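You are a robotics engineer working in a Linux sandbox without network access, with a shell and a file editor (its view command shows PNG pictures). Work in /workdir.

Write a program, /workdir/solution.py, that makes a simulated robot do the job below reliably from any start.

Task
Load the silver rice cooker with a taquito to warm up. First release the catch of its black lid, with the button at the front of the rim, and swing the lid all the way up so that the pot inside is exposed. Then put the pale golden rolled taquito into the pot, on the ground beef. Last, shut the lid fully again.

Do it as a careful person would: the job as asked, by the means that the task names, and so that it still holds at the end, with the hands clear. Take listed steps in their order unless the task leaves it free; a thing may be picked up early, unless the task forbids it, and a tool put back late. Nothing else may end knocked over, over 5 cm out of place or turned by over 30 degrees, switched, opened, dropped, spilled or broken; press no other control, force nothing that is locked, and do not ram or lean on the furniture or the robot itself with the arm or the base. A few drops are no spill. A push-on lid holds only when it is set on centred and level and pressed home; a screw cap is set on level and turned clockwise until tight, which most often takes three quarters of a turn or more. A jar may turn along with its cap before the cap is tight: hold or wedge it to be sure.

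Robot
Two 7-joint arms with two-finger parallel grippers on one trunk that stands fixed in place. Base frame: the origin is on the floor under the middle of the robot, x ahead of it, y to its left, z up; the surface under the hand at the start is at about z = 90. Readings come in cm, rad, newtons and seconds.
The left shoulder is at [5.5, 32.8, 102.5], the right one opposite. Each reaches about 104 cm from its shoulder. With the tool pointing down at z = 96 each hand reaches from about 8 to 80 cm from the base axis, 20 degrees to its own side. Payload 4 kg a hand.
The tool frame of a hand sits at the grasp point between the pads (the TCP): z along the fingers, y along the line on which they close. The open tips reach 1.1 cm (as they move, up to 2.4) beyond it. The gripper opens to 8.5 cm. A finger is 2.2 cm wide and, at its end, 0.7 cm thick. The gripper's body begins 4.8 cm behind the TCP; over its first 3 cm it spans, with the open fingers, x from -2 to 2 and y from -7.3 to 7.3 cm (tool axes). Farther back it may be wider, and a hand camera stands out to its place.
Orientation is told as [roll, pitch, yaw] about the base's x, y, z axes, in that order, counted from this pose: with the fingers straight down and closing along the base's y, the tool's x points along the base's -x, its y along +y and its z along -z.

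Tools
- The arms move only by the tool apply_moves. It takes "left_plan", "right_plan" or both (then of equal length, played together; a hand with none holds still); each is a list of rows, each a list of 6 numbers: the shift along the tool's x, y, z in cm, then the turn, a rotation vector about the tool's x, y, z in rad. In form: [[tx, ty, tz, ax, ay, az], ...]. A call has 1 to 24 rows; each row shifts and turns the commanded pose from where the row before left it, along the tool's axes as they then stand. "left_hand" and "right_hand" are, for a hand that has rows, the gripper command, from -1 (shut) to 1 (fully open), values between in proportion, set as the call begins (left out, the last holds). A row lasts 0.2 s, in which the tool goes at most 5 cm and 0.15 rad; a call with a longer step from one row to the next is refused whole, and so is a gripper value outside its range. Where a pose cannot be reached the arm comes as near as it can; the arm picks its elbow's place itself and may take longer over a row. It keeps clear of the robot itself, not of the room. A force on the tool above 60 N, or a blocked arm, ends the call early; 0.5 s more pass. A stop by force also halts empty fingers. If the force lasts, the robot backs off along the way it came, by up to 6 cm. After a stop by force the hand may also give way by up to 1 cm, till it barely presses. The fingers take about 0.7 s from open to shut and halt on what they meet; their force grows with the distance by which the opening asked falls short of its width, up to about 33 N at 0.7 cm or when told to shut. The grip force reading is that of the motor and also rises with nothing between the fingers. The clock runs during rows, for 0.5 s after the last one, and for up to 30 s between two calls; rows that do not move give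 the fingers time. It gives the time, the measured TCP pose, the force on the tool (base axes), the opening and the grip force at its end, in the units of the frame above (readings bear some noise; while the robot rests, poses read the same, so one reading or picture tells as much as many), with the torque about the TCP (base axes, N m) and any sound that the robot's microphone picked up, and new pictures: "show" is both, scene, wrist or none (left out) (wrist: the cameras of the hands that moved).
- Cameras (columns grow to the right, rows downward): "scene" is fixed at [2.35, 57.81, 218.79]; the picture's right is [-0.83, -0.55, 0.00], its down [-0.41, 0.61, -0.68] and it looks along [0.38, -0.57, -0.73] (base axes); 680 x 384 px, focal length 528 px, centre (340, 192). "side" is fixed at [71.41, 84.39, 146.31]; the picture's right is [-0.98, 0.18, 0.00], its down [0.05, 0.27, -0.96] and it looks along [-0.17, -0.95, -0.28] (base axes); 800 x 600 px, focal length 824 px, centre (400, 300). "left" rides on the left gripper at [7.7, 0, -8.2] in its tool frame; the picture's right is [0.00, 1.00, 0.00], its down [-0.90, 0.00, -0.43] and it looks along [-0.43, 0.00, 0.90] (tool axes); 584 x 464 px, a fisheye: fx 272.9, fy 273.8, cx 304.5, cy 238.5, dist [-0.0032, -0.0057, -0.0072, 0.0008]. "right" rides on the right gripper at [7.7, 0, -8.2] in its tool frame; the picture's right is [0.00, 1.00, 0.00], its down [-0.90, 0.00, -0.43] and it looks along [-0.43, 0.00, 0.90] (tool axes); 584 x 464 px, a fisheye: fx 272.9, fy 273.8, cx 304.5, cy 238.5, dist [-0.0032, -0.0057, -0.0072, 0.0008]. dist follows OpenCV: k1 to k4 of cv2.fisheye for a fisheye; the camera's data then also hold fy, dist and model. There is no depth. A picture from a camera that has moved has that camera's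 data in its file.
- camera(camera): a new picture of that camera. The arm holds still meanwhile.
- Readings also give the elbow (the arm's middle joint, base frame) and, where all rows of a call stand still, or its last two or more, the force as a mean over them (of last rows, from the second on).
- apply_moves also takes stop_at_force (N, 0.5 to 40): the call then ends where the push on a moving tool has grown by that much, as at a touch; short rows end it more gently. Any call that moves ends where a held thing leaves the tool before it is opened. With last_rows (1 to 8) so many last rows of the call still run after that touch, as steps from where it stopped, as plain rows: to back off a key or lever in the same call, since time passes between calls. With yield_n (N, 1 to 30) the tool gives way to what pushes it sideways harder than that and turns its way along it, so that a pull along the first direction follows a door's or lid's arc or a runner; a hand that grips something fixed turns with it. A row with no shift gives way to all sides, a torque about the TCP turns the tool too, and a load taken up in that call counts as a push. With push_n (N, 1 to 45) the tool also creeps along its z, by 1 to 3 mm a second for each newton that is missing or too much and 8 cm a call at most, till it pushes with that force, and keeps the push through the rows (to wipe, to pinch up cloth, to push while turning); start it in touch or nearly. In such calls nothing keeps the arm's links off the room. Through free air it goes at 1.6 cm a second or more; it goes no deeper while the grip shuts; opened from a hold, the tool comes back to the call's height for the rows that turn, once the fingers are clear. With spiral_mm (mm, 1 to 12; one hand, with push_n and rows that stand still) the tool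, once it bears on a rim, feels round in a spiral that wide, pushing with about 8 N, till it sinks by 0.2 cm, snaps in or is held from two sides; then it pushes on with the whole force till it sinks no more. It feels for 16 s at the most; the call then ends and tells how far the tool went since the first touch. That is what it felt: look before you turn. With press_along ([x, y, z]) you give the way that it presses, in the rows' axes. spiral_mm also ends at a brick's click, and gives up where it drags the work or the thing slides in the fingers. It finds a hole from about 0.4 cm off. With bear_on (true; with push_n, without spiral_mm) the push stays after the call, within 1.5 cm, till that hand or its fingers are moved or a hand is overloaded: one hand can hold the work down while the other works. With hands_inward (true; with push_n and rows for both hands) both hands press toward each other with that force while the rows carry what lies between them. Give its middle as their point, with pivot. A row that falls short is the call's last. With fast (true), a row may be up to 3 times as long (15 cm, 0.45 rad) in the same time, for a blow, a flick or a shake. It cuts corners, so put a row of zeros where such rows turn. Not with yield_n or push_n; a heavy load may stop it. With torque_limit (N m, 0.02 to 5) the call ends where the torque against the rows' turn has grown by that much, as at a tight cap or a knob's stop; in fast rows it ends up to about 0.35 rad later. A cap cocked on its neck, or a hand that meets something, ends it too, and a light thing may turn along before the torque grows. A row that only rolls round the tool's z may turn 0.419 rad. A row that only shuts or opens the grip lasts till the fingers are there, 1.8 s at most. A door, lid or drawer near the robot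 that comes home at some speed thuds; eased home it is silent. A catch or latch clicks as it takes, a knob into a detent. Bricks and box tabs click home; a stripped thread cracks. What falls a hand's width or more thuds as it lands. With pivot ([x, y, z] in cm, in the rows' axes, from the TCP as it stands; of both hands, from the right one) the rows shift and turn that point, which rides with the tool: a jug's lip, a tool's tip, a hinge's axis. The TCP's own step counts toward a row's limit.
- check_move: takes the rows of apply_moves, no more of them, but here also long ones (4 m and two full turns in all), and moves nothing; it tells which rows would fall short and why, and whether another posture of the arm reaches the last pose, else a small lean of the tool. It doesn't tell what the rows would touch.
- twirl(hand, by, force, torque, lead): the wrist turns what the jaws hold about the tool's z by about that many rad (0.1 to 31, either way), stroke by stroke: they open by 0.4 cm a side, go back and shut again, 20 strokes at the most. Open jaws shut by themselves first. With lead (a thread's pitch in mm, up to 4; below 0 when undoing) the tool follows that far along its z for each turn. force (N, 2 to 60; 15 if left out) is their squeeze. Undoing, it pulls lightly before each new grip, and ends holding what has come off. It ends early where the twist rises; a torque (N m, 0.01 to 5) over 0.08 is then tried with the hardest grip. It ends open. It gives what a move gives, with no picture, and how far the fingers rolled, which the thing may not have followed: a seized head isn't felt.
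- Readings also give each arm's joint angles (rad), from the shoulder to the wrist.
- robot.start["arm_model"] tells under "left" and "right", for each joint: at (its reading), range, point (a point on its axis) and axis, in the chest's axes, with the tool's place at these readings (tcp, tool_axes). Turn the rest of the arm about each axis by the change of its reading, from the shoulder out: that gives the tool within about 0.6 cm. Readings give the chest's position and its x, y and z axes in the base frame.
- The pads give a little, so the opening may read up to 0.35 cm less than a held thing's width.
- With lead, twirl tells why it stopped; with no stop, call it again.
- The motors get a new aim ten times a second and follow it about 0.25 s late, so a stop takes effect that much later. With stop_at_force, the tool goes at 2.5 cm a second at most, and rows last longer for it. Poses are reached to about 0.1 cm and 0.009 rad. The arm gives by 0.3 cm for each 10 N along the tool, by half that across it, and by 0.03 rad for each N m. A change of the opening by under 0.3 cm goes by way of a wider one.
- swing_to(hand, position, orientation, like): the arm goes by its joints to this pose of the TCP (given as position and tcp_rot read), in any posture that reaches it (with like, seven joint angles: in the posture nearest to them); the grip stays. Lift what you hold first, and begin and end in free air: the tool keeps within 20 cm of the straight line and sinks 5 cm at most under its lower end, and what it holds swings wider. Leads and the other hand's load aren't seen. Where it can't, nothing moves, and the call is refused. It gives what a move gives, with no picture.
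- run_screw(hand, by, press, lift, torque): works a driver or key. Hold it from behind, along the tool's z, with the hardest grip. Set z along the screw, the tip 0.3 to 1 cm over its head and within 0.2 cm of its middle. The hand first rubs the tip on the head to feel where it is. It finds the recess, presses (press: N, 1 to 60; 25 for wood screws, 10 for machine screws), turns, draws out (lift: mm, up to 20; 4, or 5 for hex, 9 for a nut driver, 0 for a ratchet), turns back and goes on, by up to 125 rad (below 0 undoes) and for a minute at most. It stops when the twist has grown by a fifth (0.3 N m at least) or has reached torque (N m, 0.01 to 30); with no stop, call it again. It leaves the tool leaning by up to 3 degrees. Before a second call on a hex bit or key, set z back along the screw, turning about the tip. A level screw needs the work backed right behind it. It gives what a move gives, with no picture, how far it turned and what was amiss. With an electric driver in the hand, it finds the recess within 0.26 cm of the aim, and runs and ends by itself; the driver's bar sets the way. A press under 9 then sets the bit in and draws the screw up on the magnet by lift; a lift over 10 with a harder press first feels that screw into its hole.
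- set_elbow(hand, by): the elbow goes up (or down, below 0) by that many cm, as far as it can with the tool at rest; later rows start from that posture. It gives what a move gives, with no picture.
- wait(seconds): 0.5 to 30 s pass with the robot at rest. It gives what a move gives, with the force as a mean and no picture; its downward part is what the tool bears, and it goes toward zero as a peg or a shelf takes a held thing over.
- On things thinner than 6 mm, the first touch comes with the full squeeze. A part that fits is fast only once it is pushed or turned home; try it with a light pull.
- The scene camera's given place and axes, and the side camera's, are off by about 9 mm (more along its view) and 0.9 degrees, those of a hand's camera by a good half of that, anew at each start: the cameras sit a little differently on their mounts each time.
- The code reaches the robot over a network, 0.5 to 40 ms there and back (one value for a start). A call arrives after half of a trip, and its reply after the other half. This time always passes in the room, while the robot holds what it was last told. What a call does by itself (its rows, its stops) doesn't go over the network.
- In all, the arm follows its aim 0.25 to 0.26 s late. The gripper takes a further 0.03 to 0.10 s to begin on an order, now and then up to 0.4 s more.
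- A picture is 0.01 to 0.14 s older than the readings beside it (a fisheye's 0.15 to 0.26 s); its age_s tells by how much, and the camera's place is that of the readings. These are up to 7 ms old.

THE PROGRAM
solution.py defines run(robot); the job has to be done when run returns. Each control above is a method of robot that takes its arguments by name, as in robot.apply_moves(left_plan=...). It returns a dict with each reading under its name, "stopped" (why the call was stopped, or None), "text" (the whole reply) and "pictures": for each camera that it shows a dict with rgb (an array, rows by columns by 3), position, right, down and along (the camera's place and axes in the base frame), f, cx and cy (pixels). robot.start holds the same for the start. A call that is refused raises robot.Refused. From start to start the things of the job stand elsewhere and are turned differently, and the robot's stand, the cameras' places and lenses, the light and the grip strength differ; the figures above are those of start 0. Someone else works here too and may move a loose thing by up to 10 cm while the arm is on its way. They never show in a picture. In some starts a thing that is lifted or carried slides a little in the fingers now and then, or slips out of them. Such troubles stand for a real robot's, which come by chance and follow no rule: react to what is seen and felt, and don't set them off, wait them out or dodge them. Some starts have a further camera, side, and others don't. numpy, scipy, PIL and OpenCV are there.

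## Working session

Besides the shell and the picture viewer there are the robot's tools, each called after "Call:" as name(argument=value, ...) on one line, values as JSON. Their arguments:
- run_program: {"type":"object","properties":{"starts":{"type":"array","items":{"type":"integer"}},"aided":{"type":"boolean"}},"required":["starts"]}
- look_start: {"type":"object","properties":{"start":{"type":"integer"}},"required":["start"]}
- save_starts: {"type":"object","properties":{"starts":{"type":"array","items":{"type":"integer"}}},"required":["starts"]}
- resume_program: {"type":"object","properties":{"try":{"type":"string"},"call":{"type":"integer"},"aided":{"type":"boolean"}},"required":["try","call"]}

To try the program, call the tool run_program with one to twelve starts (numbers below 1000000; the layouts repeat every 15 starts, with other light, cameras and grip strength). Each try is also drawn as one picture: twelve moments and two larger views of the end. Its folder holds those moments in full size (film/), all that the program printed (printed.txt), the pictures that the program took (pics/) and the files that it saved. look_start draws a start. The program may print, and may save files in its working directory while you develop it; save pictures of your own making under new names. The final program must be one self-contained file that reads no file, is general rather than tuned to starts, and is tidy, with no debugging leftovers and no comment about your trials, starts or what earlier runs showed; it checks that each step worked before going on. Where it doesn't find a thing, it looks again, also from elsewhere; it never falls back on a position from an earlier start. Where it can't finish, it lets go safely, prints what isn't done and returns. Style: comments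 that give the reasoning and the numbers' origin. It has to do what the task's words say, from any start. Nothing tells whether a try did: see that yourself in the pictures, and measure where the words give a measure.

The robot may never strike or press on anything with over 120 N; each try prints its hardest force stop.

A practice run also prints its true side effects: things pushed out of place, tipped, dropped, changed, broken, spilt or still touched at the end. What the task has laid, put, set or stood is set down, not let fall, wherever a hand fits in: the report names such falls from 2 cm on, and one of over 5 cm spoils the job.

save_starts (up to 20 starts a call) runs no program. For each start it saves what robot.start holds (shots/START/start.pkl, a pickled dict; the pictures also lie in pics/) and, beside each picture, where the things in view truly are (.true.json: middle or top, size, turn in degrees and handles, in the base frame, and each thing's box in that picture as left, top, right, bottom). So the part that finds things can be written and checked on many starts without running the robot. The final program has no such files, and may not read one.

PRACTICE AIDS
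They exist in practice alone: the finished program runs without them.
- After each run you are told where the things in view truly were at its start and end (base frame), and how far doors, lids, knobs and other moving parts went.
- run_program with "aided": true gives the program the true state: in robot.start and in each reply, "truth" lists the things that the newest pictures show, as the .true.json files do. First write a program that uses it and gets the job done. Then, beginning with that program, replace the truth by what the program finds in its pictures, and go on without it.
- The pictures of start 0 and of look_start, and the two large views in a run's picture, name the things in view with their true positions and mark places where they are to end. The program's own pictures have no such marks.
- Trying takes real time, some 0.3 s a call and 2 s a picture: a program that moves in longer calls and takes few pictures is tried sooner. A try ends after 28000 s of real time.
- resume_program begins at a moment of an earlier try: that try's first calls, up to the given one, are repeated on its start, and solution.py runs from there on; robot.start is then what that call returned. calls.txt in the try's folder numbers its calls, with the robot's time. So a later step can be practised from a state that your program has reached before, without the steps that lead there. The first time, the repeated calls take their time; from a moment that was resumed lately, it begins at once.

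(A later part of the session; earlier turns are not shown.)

Call:
run_program(starts=[3000,3001,3002,3003,3004,3005,3006,3007,3008,3009,3010,3011])

```text
start 3000: the program ran to its end; ended at 115 s after 83 calls; force stops 0; side effects: none; picture: runs/043_start3000/film.png
truly, at the start (base frame, cm): rice cooker lid middle [77.6, 1.7, 108.1], turned to 1.2 degrees (shut 0.0, open 91.0); taquito middle [37.0, -26.6, 90.9], turned -80.0 degrees; black air fryer plug middle [54.0, -58.8, 106.2], turned -180.0 degrees; small bowl middle [57.0, 49.5, 92.0], turned -90.0 degrees; cooking spoon middle [65.5, -31.5, 91.5], turned 68.0 degrees; packet drawer middle [44.6, -38.9, 74.2], slid to 0.0 (shut 0.0, open 34.0); potato wedge bag middle [70.8, 27.1, 92.0]; lid release button middle [68.5, 8.0, 102.8], slid to -0.0 (shut 0.0, open 0.4); taco shell middle [60.2, 62.3, 93.2], turned 4.0 degrees
truly, at the end (base frame, cm): rice cooker lid middle [77.6, 1.7, 108.1], turned to 1.2 degrees (shut 0.0, open 91.0); taquito middle [77.6, 2.2, 103.6], turned -33.0 degrees; lid release button middle [68.5, 8.0, 102.8], slid to -0.0 (shut 0.0, open 0.4); potato wedge bag middle [70.8, 27.1, 92.0]; rice cooker middle [78.0, 1.4, 98.2], turned -124.0 degrees; orange air fryer heat dial middle [87.4, 25.8, 116.7], turned to 0.0 degrees (shut 0.0, open 240.0); orange air fryer timer dial middle [90.3, 13.4, 116.7], turned to 0.0 degrees (shut 0.0, open 240.0); small bowl middle [57.0, 49.5, 92.0], turned -90.0 degrees; orange air fryer basket middle [97.5, 21.6, 100.2], turned -77.0 degrees; cooking spoon middle [65.5, -31.5, 91.5], turned 68.0 degrees; black air fryer heat dial middle [91.1, -36.8, 114.9], turned to 0.0 degrees (shut 0.0, open 240.0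); linen drawer middle [44.6, 3.4, 74.2], slid to 0.0 (shut 0.0, open 34.0)
truly, parts that move: rice cooker lid turns from 0 (shut) to 91 (open) degrees: 1.2 at the start, -0 to 91 on the way, 1.2 at the end; packet drawer slides from 0 (shut) to 340 (open) mm: 0 at the start, 0 to 0 on the way, 0 at the end; lid release button slides from 0 (shut) to 4 (open) mm: -0 at the start, -0 to 3 on the way, -0 at the end; linen drawer slides from 0 (shut) to 340 (open) mm: 0 at the start, 0 to 0 on the way, 0 at the end; cook button slides from 0 (shut) to 2 (open) mm: -0 at the start, -0 to -0 on the way, -0 at the end; orange air fryer heat dial turns from 0 (shut) to 240 (open) degrees: 0 at the start, 0 to 0 on the way, 0 at the end; orange air fryer timer dial turns from 0 (shut) to 240 (open) degrees: 0 at the start, 0 to 0 on the way, 0 at the end; black air fryer heat dial turns from 0 (shut) to 240 (open) degrees: 0 at the start, 0 to 0 on the way, 0 at the end
Done: the taquito was laid on the beef and the lid is shut.

start 3001: the program ran to its end; ended at 113 s after 80 calls; force stops 0; side effects: none; picture: runs/043_start3001/film.png
truly, at the start (base frame, cm): rice cooker lid middle [72.6, 6.7, 108.1], turned to 1.2 degrees (shut 0.0, open 91.0); taquito middle [30.9, -1.4, 90.9], turned -47.0 degrees; black air fryer plug middle [49.0, -53.8, 106.2], turned -180.0 degrees; cooking spoon middle [60.5, -26.5, 91.5], turned 68.0 degrees; small bowl middle [52.0, 54.5, 92.0], turned -90.0 degrees; lid release button middle [63.5, 13.0, 102.8], slid to -0.0 (shut 0.0, open 0.4); potato wedge bag middle [65.8, 32.1, 92.0]; taco shell middle [55.2, 67.3, 93.2], turned 4.0 degrees
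truly, at the end (base frame, cm): rice cooker lid middle [72.6, 6.7, 108.1], turned to 1.2 degrees (shut 0.0, open 91.0); taquito middle [72.4, 7.2, 103.6], turned -33.0 degrees; lid release button middle [63.5, 13.0, 102.8], slid to -0.0 (shut 0.0, open 0.4); potato wedge bag middle [65.8, 32.1, 92.0]; rice cooker middle [73.0, 6.4, 98.2], turned -124.0 degrees; orange air fryer heat dial middle [82.4, 30.8, 116.7], turned to 0.0 degrees (shut 0.0, open 240.0); orange air fryer timer dial middle [85.3, 18.4, 116.7], turned to 0.0 degrees (shut 0.0, open 240.0); orange air fryer basket middle [92.5, 26.6, 100.2], turned -77.0 degrees; small bowl middle [52.0, 54.5, 92.0], turned -90.0 degrees; cooking spoon middle [60.5, -26.5, 91.5], turned 68.0 degrees; black air fryer heat dial middle [86.1, -31.8, 114.9], turned to 0.0 degrees (shut 0.0, open 240.0)
truly, parts that move: rice cooker lid turns from 0 (shut) to 91 (open) degrees: 1.2 at the start, -0 to 91 on the way, 1.2 at the end; lid release button slides from 0 (shut) to 4 (open) mm: -0 at the start, -0 to 3.1 on the way, -0 at the end; orange air fryer heat dial turns from 0 (shut) to 240 (open) degrees: 0 at the start, 0 to 0 on the way, 0 at the end; orange air fryer timer dial turns from 0 (shut) to 240 (open) degrees: 0 at the start, 0 to 0 on the way, 0 at the end; cook button slides from 0 (shut) to 2 (open) mm: -0 at the start, -0 to -0 on the way, -0 at the end; warm button slides from 0 (shut) to 2 (open) mm: -0 at the start, -0 to -0 on the way, -0 at the end; black air fryer heat dial turns from 0 (shut) to 240 (open) degrees: 0 at the start, 0 to 0 on the way, 0 at the end; black air fryer timer dial turns from 0 (shut) to 240 (open) degrees: 0 at the start, 0 to 0 on the way, 0 at the end
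Done: the taquito was laid on the beef and the lid is shut.

start 3002: the program ran to its end; ended at 115 s after 85 calls; force stops 0; side effects: none; picture: runs/043_start3002/film.png
truly, at the start (base frame, cm): rice cooker lid middle [77.6, 6.7, 108.1], turned to 1.2 degrees (shut 0.0, open 91.0); taquito middle [42.1, 10.3, 90.9], turned 13.0 degrees; black air fryer plug middle [54.0, -53.8, 106.2], turned -180.0 degrees; cooking spoon middle [65.5, -26.5, 91.5], turned 68.0 degrees; small bowl middle [57.0, 54.5, 92.0], turned -90.0 degrees; lid release button middle [68.5, 13.0, 102.8], slid to -0.0 (shut 0.0, open 0.4); packet drawer middle [44.6, -33.9, 74.2], slid to 0.0 (shut 0.0, open 34.0); potato wedge bag middle [70.8, 32.1, 92.0]
truly, at the end (base frame, cm): rice cooker lid middle [77.6, 6.7, 108.1], turned to 1.2 degrees (shut 0.0, open 91.0); taquito middle [77.4, 7.0, 103.5], turned -34.0 degrees; lid release button middle [68.5, 13.0, 102.8], slid to -0.0 (shut 0.0, open 0.4); potato wedge bag middle [70.8, 32.1, 92.0]; cook button middle [71.0, -2.1, 96.3], slid to -0.0 (shut 0.0, open 0.2); rice cooker middle [78.0, 6.4, 98.2], turned -124.0 degrees; orange air fryer heat dial middle [87.4, 30.8, 116.7], turned to 0.0 degrees (shut 0.0, open 240.0); orange air fryer timer dial middle [90.3, 18.4, 116.7], turned to 0.0 degrees (shut 0.0, open 240.0); small bowl middle [57.0, 54.5, 92.0], turned -90.0 degrees; orange air fryer basket middle [97.5, 26.6, 100.2], turned -77.0 degrees; cooking spoon middle [65.5, -26.5, 91.5], turned 68.0 degrees; black air fryer heat dial middle [91.1, -31.8, 114.9], turned to 0.0 degrees (shut 0.0, open 240.0); linen drawer middle [44.6, 8.4, 74.2], slid to 0.0 (shut 0.0, open 34.0)
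truly, parts that move: rice cooker lid turns from 0 (shut) to 91 (open) degrees: 1.2 at the start, -0 to 91 on the way, 1.2 at the end; lid release button slides from 0 (shut) to 4 (open) mm: -0 at the start, -0 to 3 on the way, -0 at the end; packet drawer slides from 0 (shut) to 340 (open) mm: 0 at the start, 0 to 0 on the way, 0 at the end; linen drawer slides from 0 (shut) to 340 (open) mm: 0 at the start, 0 to 0 on the way, 0 at the end; cook button slides from 0 (shut) to 2 (open) mm: -0 at the start, -0 to -0 on the way, -0 at the end; warm button slides from 0 (shut) to 2 (open) mm: -0 at the start, -0 to -0 on the way, -0 at the end; orange air fryer heat dial turns from 0 (shut) to 240 (open) degrees: 0 at the start, 0 to 0 on the way, 0 at the end; orange air fryer timer dial turns from 0 (shut) to 240 (open) degrees: 0 at the start, 0 to 0 on the way, 0 at the end
Done: the taquito was laid on the beef and the lid is shut.

start 3003: the program ran to its end; ended at 110 s after 79 calls; force stops 0; side effects: none; picture: runs/043_start3003/film.png
truly, at the start (base frame, cm): rice cooker lid middle [72.6, 6.7, 108.1], turned to 1.2 degrees (shut 0.0, open 91.0); taquito middle [43.0, 17.0, 90.9], turned 68.0 degrees; inner pot middle [72.5, 6.8, 99.8], turned -124.0 degrees; black air fryer plug middle [49.0, -53.8, 106.2], turned -180.0 degrees; cooking spoon middle [60.5, -26.5, 91.5], turned 68.0 degrees; small bowl middle [52.0, 54.5, 92.0], turned -90.0 degrees; lid release button middle [63.5, 13.0, 102.8], slid to -0.0 (shut 0.0, open 0.4); potato wedge bag middle [65.8, 32.1, 92.0]; packet drawer middle [39.6, -33.9, 74.2], slid to 0.0 (shut 0.0, open 34.0); taco shell middle [55.2, 67.3, 93.2], turned 4.0 degrees
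truly, at the end (base frame, cm): rice cooker lid middle [72.6, 6.7, 108.1], turned to 1.2 degrees (shut 0.0, open 91.0); taquito middle [72.1, 6.7, 103.5], turned 145.0 degrees; inner pot middle [72.5, 6.8, 99.8], turned -124.0 degrees; lid release button middle [63.5, 13.0, 102.8], slid to -0.0 (shut 0.0, open 0.4); potato wedge bag middle [65.8, 32.1, 92.0]; rice cooker middle [73.0, 6.4, 98.2], turned -124.0 degrees; orange air fryer heat dial middle [82.4, 30.8, 116.7], turned to 0.0 degrees (shut 0.0, open 240.0); orange air fryer timer dial middle [85.3, 18.4, 116.7], turned to 0.0 degrees (shut 0.0, open 240.0); orange air fryer basket middle [92.5, 26.6, 100.2], turned -77.0 degrees; cooking spoon middle [60.5, -26.5, 91.5], turned 68.0 degrees; small bowl middle [52.0, 54.5, 92.0], turned -90.0 degrees; black air fryer heat dial middle [86.1, -31.8, 114.9], turned to 0.0 degrees (shut 0.0, open 240.0); linen drawer middle [39.6, 8.4, 74.2], slid to 0.0 (shut 0.0, open 34.0)
truly, parts that move: rice cooker lid turns from 0 (shut) to 91 (open) degrees: 1.2 at the start, -0 to 91 on the way, 1.2 at the end; lid release button slides from 0 (shut) to 4 (open) mm: -0 at the start, -0 to 3.2 on the way, -0 at the end; packet drawer slides from 0 (shut) to 340 (open) mm: 0 at the start, 0 to 0 on the way, 0 at the end; linen drawer slides from 0 (shut) to 340 (open) mm: 0 at the start, 0 to 0 on the way, 0 at the end; orange air fryer heat dial turns from 0 (shut) to 240 (open) degrees: 0 at the start, 0 to 0 on the way, 0 at the end; orange air fryer timer dial turns from 0 (shut) to 240 (open) degrees: 0 at the start, 0 to 0 on the way, 0 at the end; cook button slides from 0 (shut) to 2 (open) mm: -0 at the start, -0 to -0 on the way, -0 at the end; black air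 fryer heat dial turns from 0 (shut) to 240 (open) degrees: 0 at the start, 0 to 0 on the way, 0 at the end
Done: the taquito was laid on the beef and the lid is shut.

start 3004: the program ran to its end; ended at 116 s after 85 calls; force stops 0; side effects: none; picture: runs/043_start3004/film.png
truly, at the start (base frame, cm): rice cooker lid middle [77.6, 1.7, 108.1], turned to 1.2 degrees (shut 0.0, open 91.0); taquito middle [35.5, 2.9, 90.9], turned 152.0 degrees; black air fryer plug middle [54.0, -58.8, 106.2], turned -180.0 degrees; small bowl middle [57.0, 49.5, 92.0], turned -90.0 degrees; cooking spoon middle [65.5, -31.5, 91.5], turned 68.0 degrees; potato wedge bag middle [70.8, 27.1, 92.0]; lid release button middle [68.5, 8.0, 102.8], slid to -0.0 (shut 0.0, open 0.4); taco shell middle [60.2, 62.3, 93.2], turned 4.0 degrees
truly, at the end (base frame, cm): rice cooker lid middle [77.6, 1.7, 108.1], turned to 1.2 degrees (shut 0.0, open 91.0); taquito middle [77.3, 1.5, 103.5], turned 146.0 degrees; lid release button middle [68.5, 8.0, 102.8], slid to -0.0 (shut 0.0, open 0.4); potato wedge bag middle [70.8, 27.1, 92.0]; rice cooker middle [78.0, 1.4, 98.2], turned -124.0 degrees; orange air fryer heat dial middle [87.4, 25.8, 116.7], turned to 0.0 degrees (shut 0.0, open 240.0); orange air fryer timer dial middle [90.3, 13.4, 116.7], turned to 0.0 degrees (shut 0.0, open 240.0); cooking spoon middle [65.5, -31.5, 91.5], turned 68.0 degrees; small bowl middle [57.0, 49.5, 92.0], turned -90.0 degrees; orange air fryer basket middle [97.5, 21.6, 100.2], turned -77.0 degrees; black air fryer heat dial middle [91.1, -36.8, 114.9], turned to 0.0 degrees (shut 0.0, open 240.0)
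truly, parts that move: rice cooker lid turns from 0 (shut) to 91 (open) degrees: 1.2 at the start, -0 to 91 on the way, 1.2 at the end; lid release button slides from 0 (shut) to 4 (open) mm: -0 at the start, -0 to 2.9 on the way, -0 at the end; cook button slides from 0 (shut) to 2 (open) mm: -0 at the start, -0 to -0 on the way, -0 at the end; orange air fryer heat dial turns from 0 (shut) to 240 (open) degrees: 0 at the start, 0 to 0 on the way, 0 at the end; orange air fryer timer dial turns from 0 (shut) to 240 (open) degrees: 0 at the start, 0 to 0 on the way, 0 at the end; warm button slides from 0 (shut) to 2 (open) mm: -0 at the start, -0 to -0 on the way, -0 at the end; black air fryer heat dial turns from 0 (shut) to 240 (open) degrees: 0 at the start, 0 to 0 on the way, 0 at the end; black air fryer timer dial turns from 0 (shut) to 240 (open) degrees: 0 at the start, 0 to 0 on the way, 0 at the end
Done: the taquito was laid on the beef and the lid is shut.

start 3005: the program ran to its end; ended at 112 s after 83 calls; force stops 0; side effects: none; picture: runs/043_start3005/film.png
truly, at the start (base frame, cm): rice cooker lid middle [77.6, 6.7, 108.1], turned to 1.2 degrees (shut 0.0, open 91.0); taquito middle [39.7, 5.4, 90.9], turned 17.0 degrees; black air fryer plug middle [54.0, -53.8, 106.2], turned -180.0 degrees; cooking spoon middle [65.5, -26.5, 91.5], turned 68.0 degrees; small bowl middle [57.0, 54.5, 92.0], turned -90.0 degrees; lid release button middle [68.5, 13.0, 102.8], slid to -0.0 (shut 0.0, open 0.4); potato wedge bag middle [70.8, 32.1, 92.0]
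truly, at the end (base frame, cm): rice cooker lid middle [77.6, 6.7, 108.1], turned to 1.2 degrees (shut 0.0, open 91.0); taquito middle [77.1, 6.7, 103.5], turned -35.0 degrees; lid release button middle [68.5, 13.0, 102.8], slid to -0.0 (shut 0.0, open 0.4); potato wedge bag middle [70.8, 32.1, 92.0]; rice cooker middle [78.0, 6.4, 98.2], turned -124.0 degrees; orange air fryer heat dial middle [87.4, 30.8, 116.7], turned to 0.0 degrees (shut 0.0, open 240.0); orange air fryer timer dial middle [90.3, 18.4, 116.7], turned to 0.0 degrees (shut 0.0, open 240.0); orange air fryer basket middle [97.5, 26.6, 100.2], turned -77.0 degrees; cooking spoon middle [65.5, -26.5, 91.5], turned 68.0 degrees; small bowl middle [57.0, 54.5, 92.0], turned -90.0 degrees; black air fryer heat dial middle [91.1, -31.8, 114.9], turned to 0.0 degrees (shut 0.0, open 240.0)
truly, parts that move: rice cooker lid turns from 0 (shut) to 91 (open) degrees: 1.2 at the start, -0 to 91 on the way, 1.2 at the end; lid release button slides from 0 (shut) to 4 (open) mm: -0 at the start, -0 to 2.9 on the way, -0 at the end; cook button slides from 0 (shut) to 2 (open) mm: -0 at the start, -0 to -0 on the way, -0 at the end; warm button slides from 0 (shut) to 2 (open) mm: -0 at the start, -0 to -0 on the way, -0 at the end; orange air fryer heat dial turns from 0 (shut) to 240 (open) degrees: 0 at the start, 0 to 0 on the way, 0 at the end; orange air fryer timer dial turns from 0 (shut) to 240 (open) degrees: 0 at the start, 0 to 0 on the way, 0 at the end; black air fryer heat dial turns from 0 (shut) to 240 (open) degrees: 0 at the start, 0 to 0 on the way, 0 at the end; black air fryer timer dial turns from 0 (shut) to 240 (open) degrees: 0 at the start, 0 to 0 on the way, 0 at the end
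Done: the taquito was laid on the beef and the lid is shut.

start 3006: the program ran to its end; ended at 120 s after 95 calls; force stops 0; side effects: none; picture: runs/043_start3006/film.png
truly, at the start (base frame, cm): rice cooker lid middle [77.6, 6.7, 108.1], turned to 1.2 degrees (shut 0.0, open 91.0); taquito middle [50.8, 15.2, 90.9], turned 117.0 degrees; inner pot middle [77.5, 6.8, 99.8], turned -124.0 degrees; black air fryer plug middle [54.0, -53.8, 106.2], turned -180.0 degrees; cooking spoon middle [65.5, -26.5, 91.5], turned 68.0 degrees; small bowl middle [57.0, 54.5, 92.0], turned -90.0 degrees; lid release button middle [68.5, 13.0, 102.8], slid to -0.0 (shut 0.0, open 0.4); potato wedge bag middle [70.8, 32.1, 92.0]
truly, at the end (base frame, cm): rice cooker lid middle [77.6, 6.7, 108.1], turned to 1.2 degrees (shut 0.0, open 91.0); taquito middle [77.1, 6.7, 103.5], turned 145.0 degrees; inner pot middle [77.5, 6.8, 99.8], turned -124.0 degrees; lid release button middle [68.5, 13.0, 102.8], slid to -0.0 (shut 0.0, open 0.4); potato wedge bag middle [70.8, 32.1, 92.0]; rice cooker middle [78.0, 6.4, 98.2], turned -124.0 degrees; orange air fryer heat dial middle [87.4, 30.8, 116.7], turned to 0.0 degrees (shut 0.0, open 240.0); orange air fryer timer dial middle [90.3, 18.4, 116.7], turned to 0.0 degrees (shut 0.0, open 240.0); cooking spoon middle [65.5, -26.5, 91.5], turned 68.0 degrees; small bowl middle [57.0, 54.5, 92.0], turned -90.0 degrees; orange air fryer basket middle [97.5, 26.6, 100.2], turned -77.0 degrees; black air fryer heat dial middle [91.1, -31.8, 114.9], turned to 0.0 degrees (shut 0.0, open 240.0)
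truly, parts that move: rice cooker lid turns from 0 (shut) to 91 (open) degrees: 1.2 at the start, -0 to 91 on the way, 1.2 at the end; lid release button slides from 0 (shut) to 4 (open) mm: -0 at the start, -0 to 3.1 on the way, -0 at the end; cook button slides from 0 (shut) to 2 (open) mm: -0 at the start, -0 to -0 on the way, -0 at the end; warm button slides from 0 (shut) to 2 (open) mm: -0 at the start, -0 to -0 on the way, -0 at the end; orange air fryer heat dial turns from 0 (shut) to 240 (open) degrees: 0 at the start, 0 to 0 on the way, 0 at the end; orange air fryer timer dial turns from 0 (shut) to 240 (open) degrees: 0 at the start, 0 to 0 on the way, 0 at the end; black air fryer heat dial turns from 0 (shut) to 240 (open) degrees: 0 at the start, 0 to 0 on the way, 0 at the end; black air fryer timer dial turns from 0 (shut) to 240 (open) degrees: 0 at the start, 0 to 0 on the way, 0 at the end
Done: the taquito was laid on the beef and the lid is shut.

start 3007: the program ran to its end; ended at 143 s after 112 calls; force stops 0; side effects: none; picture: runs/043_start3007/film.png
truly, at the start (base frame, cm): rice cooker lid middle [82.6, 6.7, 108.1], turned to 1.2 degrees (shut 0.0, open 91.0); taquito middle [54.3, 15.5, 90.9], turned 70.0 degrees; black air fryer plug middle [59.0, -53.8, 106.2], turned -180.0 degrees; cooking spoon middle [70.5, -26.5, 91.5], turned 68.0 degrees; small bowl middle [62.0, 54.5, 92.0], turned -90.0 degrees; lid release button middle [73.5, 13.0, 102.8], slid to -0.0 (shut 0.0, open 0.4); potato wedge bag middle [75.8, 32.1, 92.0]
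truly, at the end (base frame, cm): rice cooker lid middle [82.6, 6.7, 108.1], turned to 1.2 degrees (shut 0.0, open 91.0); taquito middle [82.1, 6.7, 103.5], turned -35.0 degrees; lid release button middle [73.5, 13.0, 102.8], slid to -0.0 (shut 0.0, open 0.4); potato wedge bag middle [75.8, 32.1, 92.0]; cook button middle [76.0, -2.1, 96.3], slid to -0.0 (shut 0.0, open 0.2); rice cooker middle [83.0, 6.4, 98.2], turned -124.0 degrees; orange air fryer heat dial middle [92.4, 30.8, 116.7], turned to 0.0 degrees (shut 0.0, open 240.0); orange air fryer timer dial middle [95.3, 18.4, 116.7], turned to 0.0 degrees (shut 0.0, open 240.0); cooking spoon middle [70.5, -26.5, 91.5], turned 68.0 degrees; orange air fryer basket middle [102.5, 26.6, 100.2], turned -77.0 degrees; small bowl middle [62.0, 54.5, 92.0], turned -90.0 degrees; black air fryer heat dial middle [96.1, -31.8, 114.9], turned to 0.0 degrees (shut 0.0, open 240.0)
truly, parts that move: rice cooker lid turns from 0 (shut) to 91 (open) degrees: 1.2 at the start, -0 to 91 on the way, 1.2 at the end; lid release button slides from 0 (shut) to 4 (open) mm: -0 at the start, -0 to 3 on the way, -0 at the end; cook button slides from 0 (shut) to 2 (open) mm: -0 at the start, -0 to -0 on the way, -0 at the end; warm button slides from 0 (shut) to 2 (open) mm: -0 at the start, -0 to -0 on the way, -0 at the end; orange air fryer heat dial turns from 0 (shut) to 240 (open) degrees: 0 at the start, 0 to 0 on the way, 0 at the end; orange air fryer timer dial turns from 0 (shut) to 240 (open) degrees: 0 at the start, 0 to 0 on the way, 0 at the end; black air fryer heat dial turns from 0 (shut) to 240 (open) degrees: 0 at the start, 0 to 0 on the way, 0 at the end; black air fryer timer dial turns from 0 (shut) to 240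 (open) degrees: 0 at the start, 0 to 0 on the way, 0 at the end
Done: the taquito was laid on the beef and the lid is shut.

start 3008: the program ran to its end; ended at 119 s after 86 calls; force stops 0; side effects: none; picture: runs/043_start3008/film.png
truly, at the start (base frame, cm): rice cooker lid middle [82.6, 6.7, 108.1], turned to 1.2 degrees (shut 0.0, open 91.0); taquito middle [41.7, -8.8, 90.9], turned -6.0 degrees; black air fryer plug middle [59.0, -53.8, 106.2], turned -180.0 degrees; cooking spoon middle [70.5, -26.5, 91.5], turned 68.0 degrees; small bowl middle [62.0, 54.5, 92.0], turned -90.0 degrees; packet drawer middle [49.6, -33.9, 74.2], slid to 0.0 (shut 0.0, open 34.0); lid release button middle [73.5, 13.0, 102.8], slid to -0.0 (shut 0.0, open 0.4); potato wedge bag middle [75.8, 32.1, 92.0]
truly, at the end (base frame, cm): rice cooker lid middle [82.6, 6.7, 108.1], turned to 1.2 degrees (shut 0.0, open 91.0); taquito middle [82.1, 6.7, 103.5], turned -35.0 degrees; lid release button middle [73.5, 13.0, 102.8], slid to -0.0 (shut 0.0, open 0.4); potato wedge bag middle [75.8, 32.1, 92.0]; rice cooker middle [83.0, 6.4, 98.2], turned -124.0 degrees; orange air fryer heat dial middle [92.4, 30.8, 116.7], turned to 0.0 degrees (shut 0.0, open 240.0); orange air fryer timer dial middle [95.3, 18.4, 116.7], turned to 0.0 degrees (shut 0.0, open 240.0); cooking spoon middle [70.5, -26.5, 91.5], turned 68.0 degrees; small bowl middle [62.0, 54.5, 92.0], turned -90.0 degrees; orange air fryer basket middle [102.5, 26.6, 100.2], turned -77.0 degrees; black air fryer heat dial middle [96.1, -31.8, 114.9], turned to 0.0 degrees (shut 0.0, open 240.0); linen drawer middle [49.6, 8.4, 74.2], slid to 0.0 (shut 0.0, open 34.0)
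truly, parts that move: rice cooker lid turns from 0 (shut) to 91 (open) degrees: 1.2 at the start, -0 to 91 on the way, 1.2 at the end; packet drawer slides from 0 (shut) to 340 (open) mm: 0 at the start, 0 to 0 on the way, 0 at the end; lid release button slides from 0 (shut) to 4 (open) mm: -0 at the start, -0 to 3 on the way, -0 at the end; linen drawer slides from 0 (shut) to 340 (open) mm: 0 at the start, 0 to 0 on the way, 0 at the end; cook button slides from 0 (shut) to 2 (open) mm: -0 at the start, -0 to -0 on the way, -0 at the end; warm button slides from 0 (shut) to 2 (open) mm: -0 at the start, -0 to -0 on the way, -0 at the end; orange air fryer heat dial turns from 0 (shut) to 240 (open) degrees: 0 at the start, 0 to 0 on the way, 0 at the end; orange air fryer timer dial turns from 0 (shut) to 240 (open) degrees: 0 at the start, 0 to 0 on the way, 0 at the end
Done: the taquito was laid on the beef and the lid is shut.

start 3009: the program ran to its end; ended at 109 s after 80 calls; force stops 0; side effects: none; picture: runs/043_start3009/film.png
truly, at the start (base frame, cm): rice cooker lid middle [72.6, 11.7, 108.1], turned to 1.2 degrees (shut 0.0, open 91.0); taquito middle [27.1, -0.4, 90.9], turned 106.0 degrees; black air fryer plug middle [49.0, -48.8, 106.2], turned -180.0 degrees; cooking spoon middle [60.5, -21.5, 91.5], turned 68.0 degrees; lid release button middle [63.5, 18.0, 102.8], slid to -0.0 (shut 0.0, open 0.4); potato wedge bag middle [65.8, 37.1, 92.0]; black air fryer timer dial middle [86.1, -36.8, 114.9], turned to 0.0 degrees (shut 0.0, open 240.0); small bowl middle [52.0, 59.5, 92.0], turned -90.0 degrees; black air fryer heat dial middle [86.1, -26.8, 114.9], turned to 0.0 degrees (shut 0.0, open 240.0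); black air fryer cord middle [78.6, -48.2, 91.7]; packet drawer middle [39.6, -28.9, 74.2], slid to 0.0 (shut 0.0, open 34.0); cook button middle [66.0, 2.9, 96.3], slid to -0.0 (shut 0.0, open 0.2); warm button middle [69.3, 1.3, 96.3], slid to -0.0 (shut 0.0, open 0.2); linen drawer middle [39.6, 13.4, 74.2], slid to 0.0 (shut 0.0, open 34.0); rice cooker middle [73.0, 11.4, 98.2], turned -124.0 degrees; black air fryer basket middle [96.4, -31.8, 101.7], turned -90.0 degrees
truly, at the end (base frame, cm): rice cooker lid middle [72.6, 11.7, 108.1], turned to 1.2 degrees (shut 0.0, open 91.0); taquito middle [72.5, 12.2, 103.6], turned 147.0 degrees; lid release button middle [63.5, 18.0, 102.8], slid to -0.0 (shut 0.0, open 0.4); potato wedge bag middle [65.8, 37.1, 92.0]; cook button middle [66.0, 2.9, 96.3], slid to -0.0 (shut 0.0, open 0.2); rice cooker middle [73.0, 11.4, 98.2], turned -124.0 degrees; orange air fryer heat dial middle [82.4, 35.8, 116.7], turned to 0.0 degrees (shut 0.0, open 240.0); orange air fryer timer dial middle [85.3, 23.4, 116.7], turned to 0.0 degrees (shut 0.0, open 240.0); small bowl middle [52.0, 59.5, 92.0], turned -90.0 degrees; orange air fryer basket middle [92.5, 31.6, 100.2], turned -77.0 degrees; cooking spoon middle [60.5, -21.5, 91.5], turned 68.0 degrees; black air fryer heat dial middle [86.1, -26.8, 114.9], turned to 0.0 degrees (shut 0.0, open 240.0); linen drawer middle [39.6, 13.4, 74.2], slid to 0.0 (shut 0.0, open 34.0)
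truly, parts that move: rice cooker lid turns from 0 (shut) to 91 (open) degrees: 1.2 at the start, -0 to 91 on the way, 1.2 at the end; lid release button slides from 0 (shut) to 4 (open) mm: -0 at the start, -0 to 2.9 on the way, -0 at the end; black air fryer timer dial turns from 0 (shut) to 240 (open) degrees: 0 at the start, 0 to 0 on the way, 0 at the end; black air fryer heat dial turns from 0 (shut) to 240 (open) degrees: 0 at the start, 0 to 0 on the way, 0 at the end; packet drawer slides from 0 (shut) to 340 (open) mm: 0 at the start, 0 to 0 on the way, 0 at the end; cook button slides from 0 (shut) to 2 (open) mm: -0 at the start, -0 to -0 on the way, -0 at the end; warm button slides from 0 (shut) to 2 (open) mm: -0 at the start, -0 to -0 on the way, -0 at the end; linen drawer slides from 0 (shut) to 340 (open) mm: 0 at the start, 0 to 0 on the way, 0 at the end
Done: the taquito was laid on the beef and the lid is shut.

start 3010: the program ran to its end; ended at 127 s after 99 calls; force stops 0; side effects: none; picture: runs/043_start3010/film.png
truly, at the start (base frame, cm): rice cooker lid middle [82.6, 1.7, 108.1], turned to 1.2 degrees (shut 0.0, open 91.0); taquito middle [54.8, 5.7, 90.9], turned -161.0 degrees; black air fryer plug middle [59.0, -58.8, 106.2], turned -180.0 degrees; small bowl middle [62.0, 49.5, 92.0], turned -90.0 degrees; cooking spoon middle [70.5, -31.5, 91.5], turned 68.0 degrees; packet drawer middle [49.6, -38.9, 74.2], slid to 0.0 (shut 0.0, open 34.0); potato wedge bag middle [75.8, 27.1, 92.0]; taco shell middle [65.2, 62.3, 93.2], turned 4.0 degrees
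truly, at the end (base frame, cm): rice cooker lid middle [82.6, 1.7, 108.1], turned to 1.2 degrees (shut 0.0, open 91.0); taquito middle [82.1, 1.7, 103.4], turned 145.0 degrees; lid release button middle [73.5, 8.0, 102.8], slid to -0.0 (shut 0.0, open 0.4); potato wedge bag middle [75.8, 27.1, 92.0]; rice cooker middle [83.0, 1.4, 98.2], turned -124.0 degrees; orange air fryer heat dial middle [92.4, 25.8, 116.7], turned to 0.0 degrees (shut 0.0, open 240.0); orange air fryer timer dial middle [95.3, 13.4, 116.7], turned to 0.0 degrees (shut 0.0, open 240.0); small bowl middle [62.0, 49.5, 92.0], turned -90.0 degrees; orange air fryer basket middle [102.5, 21.6, 100.2], turned -77.0 degrees; cooking spoon middle [70.5, -31.5, 91.5], turned 68.0 degrees; black air fryer heat dial middle [96.1, -36.8, 114.9], turned to 0.0 degrees (shut 0.0, open 240.0); linen drawer middle [49.6, 3.4, 74.2], slid to 0.0 (shut 0.0, open 34.0)
truly, parts that move: rice cooker lid turns from 0 (shut) to 91 (open) degrees: 1.2 at the start, -0 to 91 on the way, 1.2 at the end; packet drawer slides from 0 (shut) to 340 (open) mm: 0 at the start, 0 to 0 on the way, 0 at the end; lid release button slides from 0 (shut) to 4 (open) mm: -0 at the start, -0 to 3.2 on the way, -0 at the end; linen drawer slides from 0 (shut) to 340 (open) mm: 0 at the start, 0 to 0 on the way, 0 at the end; cook button slides from 0 (shut) to 2 (open) mm: -0 at the start, -0 to -0 on the way, -0 at the end; orange air fryer heat dial turns from 0 (shut) to 240 (open) degrees: 0 at the start, 0 to 0 on the way, 0 at the end; orange air fryer timer dial turns from 0 (shut) to 240 (open) degrees: 0 at the start, 0 to 0 on the way, 0 at the end; warm button slides from 0 (shut) to 2 (open) mm: -0 at the start, -0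 to -0 on the way, -0 at the end
Done: the taquito was laid on the beef and the lid is shut.

start 3011: the program ran to its end; ended at 110 s after 82 calls; force stops 0; side effects: none; picture: runs/043_start3011/film.png
truly, at the start (base frame, cm): rice cooker lid middle [82.6, 6.7, 108.1], turned to 1.2 degrees (shut 0.0, open 91.0); taquito middle [51.7, 3.3, 90.9], turned -10.0 degrees; black air fryer plug middle [59.0, -53.8, 106.2], turned -180.0 degrees; cooking spoon middle [70.5, -26.5, 91.5], turned 68.0 degrees; small bowl middle [62.0, 54.5, 92.0], turned -90.0 degrees; lid release button middle [73.5, 13.0, 102.8], slid to -0.0 (shut 0.0, open 0.4); potato wedge bag middle [75.8, 32.1, 92.0]
truly, at the end (base frame, cm): rice cooker lid middle [82.6, 6.7, 108.1], turned to 1.2 degrees (shut 0.0, open 91.0); taquito middle [82.2, 6.7, 103.5], turned -34.0 degrees; lid release button middle [73.5, 13.0, 102.8], slid to -0.0 (shut 0.0, open 0.4); potato wedge bag middle [75.8, 32.1, 92.0]; rice cooker middle [83.0, 6.4, 98.2], turned -124.0 degrees; orange air fryer heat dial middle [92.4, 30.8, 116.7], turned to 0.0 degrees (shut 0.0, open 240.0); orange air fryer timer dial middle [95.3, 18.4, 116.7], turned to 0.0 degrees (shut 0.0, open 240.0); orange air fryer basket middle [102.5, 26.6, 100.2], turned -77.0 degrees; small bowl middle [62.0, 54.5, 92.0], turned -90.0 degrees; cooking spoon middle [70.5, -26.5, 91.5], turned 68.0 degrees; black air fryer heat dial middle [96.1, -31.8, 114.9], turned to 0.0 degrees (shut 0.0, open 240.0)
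truly, parts that move: rice cooker lid turns from 0 (shut) to 91 (open) degrees: 1.2 at the start, -0 to 91 on the way, 1.2 at the end; lid release button slides from 0 (shut) to 4 (open) mm: -0 at the start, -0 to 2.9 on the way, -0 at the end; cook button slides from 0 (shut) to 2 (open) mm: -0 at the start, -0 to -0 on the way, -0 at the end; warm button slides from 0 (shut) to 2 (open) mm: -0 at the start, -0 to -0 on the way, -0 at the end; orange air fryer heat dial turns from 0 (shut) to 240 (open) degrees: 0 at the start, 0 to 0 on the way, 0 at the end; orange air fryer timer dial turns from 0 (shut) to 240 (open) degrees: 0 at the start, 0 to 0 on the way, 0 at the end; black air fryer heat dial turns from 0 (shut) to 240 (open) degrees: 0 at the start, 0 to 0 on the way, 0 at the end; black air fryer timer dial turns from 0 (shut) to 240 (open) degrees: 0 at the start, 0 to 0 on the way, 0 at the end
Done: the taquito was laid on the beef and the lid is shut.
```

```bash
cd /workdir; cmp dev/main.py solution.py && cmp solution.py runs/043_start3000/solution.py && echo same; for s in 3006 3007 3010; do echo == $s; awk '{printf "%s:%s ", $2, substr($4,1,3)}' runs/043_start$s/calls.txt; echo; ls runs/043_start$s/pics/*.png | xargs -n1 basename | tr '\n' ' '; echo; done; cat dev/mont.py
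```

```text
same
== 3006
8.3:swi 16.0:swi 18.4:app 19.4:wai 19.4:cam 22.7:app 23.7:wai 23.7:cam 25.1:app 26.1:wai 26.1:cam 29.2:app 30.2:wai 30.2:cam 32.1:app 33.1:wai 33.1:cam 34.9:app 36.4:app 37.4:wai 37.4:cam 38.8:app 41.3:app 42.2:app 43.1:app 44.0:app 45.0:wai 45.0:cam 46.2:app 47.1:app 48.0:app 48.9:app 50.0:app 51.0:wai 51.0:cam 51.7:che 52.6:app 53.5:app 54.6:app 55.6:wai 55.6:cam 56.5:app 57.5:wai 57.5:cam 58.5:app 59.8:app 61.0:app 62.2:app 63.1:app 64.1:wai 64.1:cam 65.1:che 66.0:app 67.0:app 68.1:app 69.1:app 70.1:wai 70.1:cam 71.1:app 72.1:wai 72.1:cam 72.1:che 72.8:app 75.4:app 76.1:app 77.6:app 78.5:app 80.2:app 81.2:wai 81.2:cam 83.2:app 84.0:app 86.5:app 88.2:app 89.9:app 90.8:app 91.8:wai 91.8:cam 93.3:app 94.6:app 95.6:wai 95.6:cam 97.2:app 104.2:swi 104.9:app 105.9:wai 105.9:cam 107.7:app 111.2:app 114.5:app 116.5:app 118.7:app 119.4:app 120.4:wai 120.5:cam 
000_left.png 000_right.png 000_scene.png 000_side.png 007_left.png 011_left.png 014_left.png 018_left.png 021_left.png 026_left.png 034_left.png 042_left.png 049_left.png 052_left.png 061_left.png 069_left.png 072_left.png 083_left.png 093_left.png 097_left.png 104_left.png 114_left.png 
== 3007
9.4:swi 17.6:swi 19.3:app 20.3:wai 20.3:cam 23.6:app 24.7:wai 24.7:cam 26.2:app 27.2:wai 27.2:cam 29.6:app 30.6:wai 30.6:cam 32.2:app 33.2:wai 33.2:cam 35.2:app 36.6:app 37.6:wai 37.6:cam 39.0:app 41.6:app 42.7:app 43.6:app 44.5:app 45.6:wai 45.6:cam 46.7:app 47.7:app 48.6:app 49.7:app 50.6:app 51.6:wai 51.7:cam 54.0:app 55.1:app 56.1:app 57.1:app 58.2:app 59.3:wai 59.3:cam 60.3:che 61.4:app 62.3:app 63.2:app 64.2:app 65.1:app 66.0:app 67.2:app 68.3:wai 68.3:cam 69.2:app 70.3:wai 70.3:cam 71.2:app 72.2:app 73.1:app 74.0:app 75.0:app 75.9:app 77.0:app 77.9:app 79.0:wai 79.0:cam 80.1:che 81.0:app 82.1:app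 83.2:app 84.1:app 85.1:app 86.0:app 86.9:app 88.0:wai 88.0:cam 88.9:app 90.0:wai 90.0:cam 90.0:che 90.8:app 93.6:app 94.5:app 96.5:app 97.4:app 100.9:app 101.9:wai 101.9:cam 104.7:app 105.6:app 107.9:app 110.2:app 112.1:app 113.5:app 114.6:wai 114.6:cam 115.6:app 117.0:app 118.0:wai 118.0:cam 119.6:app 126.5:swi 127.2:app 128.2:wai 128.3:cam 130.8:app 135.2:app 137.7:app 139.8:app 141.3:app 142.1:app 143.1:wai 143.1:cam 
000_left.png 000_right.png 000_scene.png 000_side.png 007_left.png 011_left.png 014_left.png 018_left.png 021_left.png 026_left.png 034_left.png 042_left.png 051_left.png 062_left.png 066_left.png 077_left.png 089_left.png 092_left.png 103_left.png 113_left.png 117_left.png 123_left.png 133_left.png 
== 3010
9.4:swi 17.7:swi 19.5:app 20.5:wai 20.6:cam 23.9:app 24.9:wai 24.9:cam 26.3:app 27.3:wai 27.3:cam 29.6:app 30.7:wai 30.7:cam 32.2:app 33.5:set 34.5:wai 34.5:cam 35.7:app 37.2:app 38.4:app 39.4:wai 39.4:cam 40.8:app 43.4:app 44.3:app 45.4:app 46.4:app 47.4:wai 47.4:cam 48.6:app 49.6:app 50.5:app 51.6:app 52.7:app 53.8:wai 53.8:cam 54.8:che 55.7:app 56.7:app 57.7:app 59.0:app 60.6:app 61.7:app 62.6:app 63.6:wai 63.6:cam 64.6:app 65.7:wai 65.7:cam 66.6:app 67.6:app 68.5:app 69.5:app 70.5:wai 70.5:cam 71.6:che 72.7:app 73.7:app 74.7:app 75.7:wai 75.7:cam 76.6:app 77.7:wai 77.7:cam 77.7:che 78.5:app 80.9:app 81.7:app 83.6:app 84.7:app 86.9:app 87.9:wai 87.9:cam 90.3:app 91.0:app 93.4:app 94.9:app 96.6:app 98.1:app 99.1:wai 99.1:cam 100.2:app 101.6:app 102.6:wai 102.6:cam 104.2:app 111.0:swi 111.7:app 112.7:wai 112.7:cam 114.5:app 118.2:app 121.5:app 123.5:app 125.2:app 125.9:app 126.9:wai 127.0:cam 
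000_left.png 000_right.png 000_scene.png 000_side.png 007_left.png 011_left.png 014_left.png 018_left.png 022_left.png 028_left.png 037_left.png 045_left.png 057_left.png 060_left.png 067_left.png 074_left.png 077_left.png 088_left.png 098_left.png 103_left.png 109_left.png 119_left.png 
import sys
from PIL import Image, ImageDraw
out=sys.argv[1]; cols=int(sys.argv[2]); sc=float(sys.argv[3]); fs=sys.argv[4:]
ims=[Image.open(f).convert('RGB') for f in fs]
w=int(max(i.width for i in ims)*sc);h=int(max(i.height for i in ims)*sc)
W=Image.new('RGB',(w*cols,h*((len(ims)+cols-1)//cols)))
for k,i in enumerate(ims):
    i=i.resize((int(i.width*sc),int(i.height*sc)),Image.LANCZOS)
    ImageDraw.Draw(i).text((2,2),'/'.join(fs[k].split('/')[-3:]).replace('/pics',''),fill=(0,255,255))
    W.paste(i,((k%cols)*w,(k//cols)*h))
W.save(out)
```

View /workdir/runs/043_start3007/film.png

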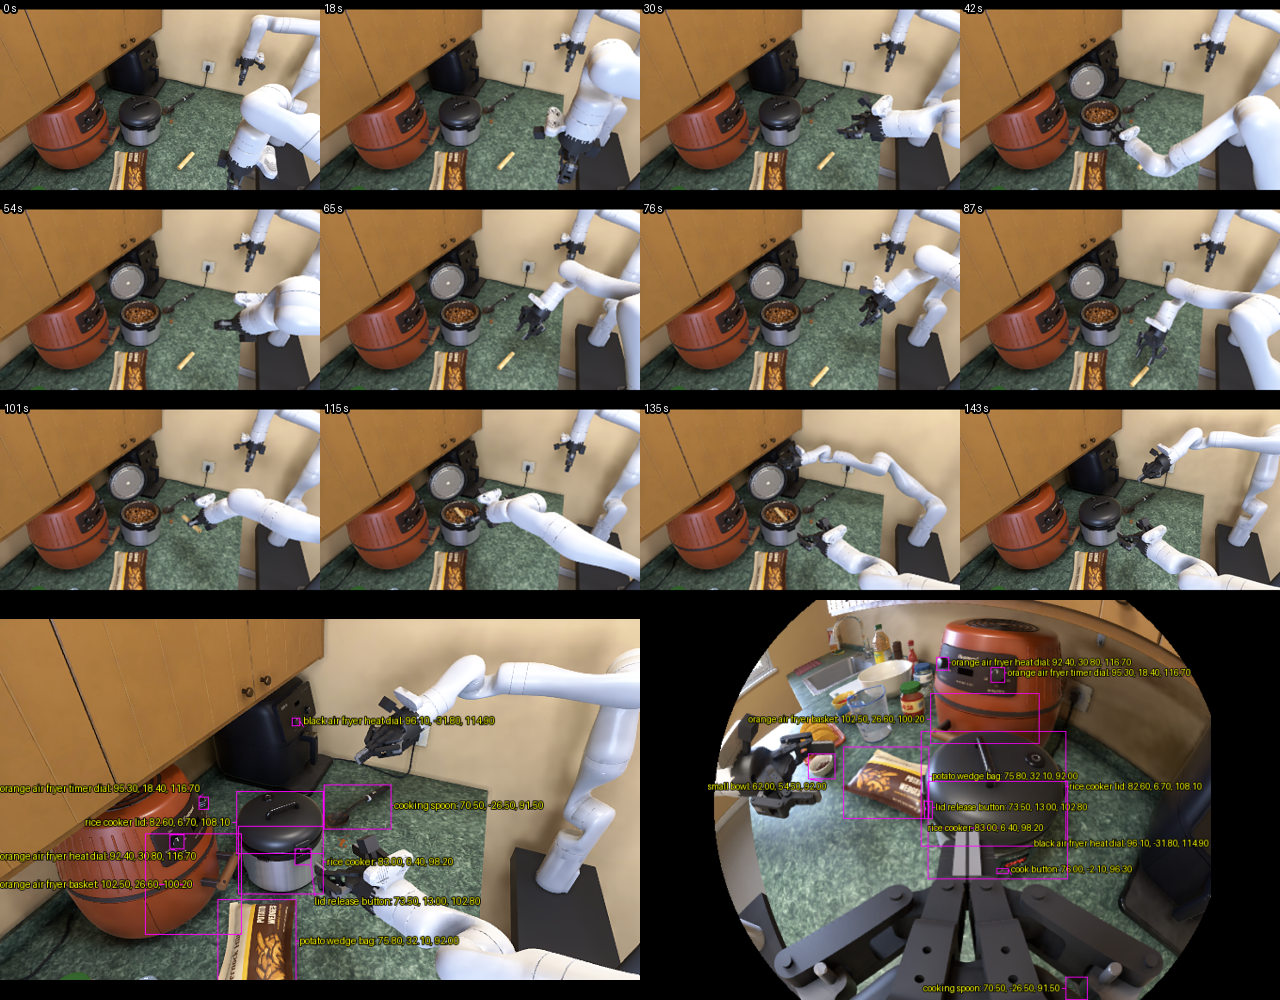

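```bash
cd /workdir; r=runs/043_start; python3 dev/mont.py /tmp/m1.png 5 0.5 ${r}3006/pics/{042,049,052,061,072}_left.png ${r}3007/pics/{042,062,066,077,092}_left.png ${r}3010/pics/{045,057,060,067,077}_left.png
```

```text
(no output)
```

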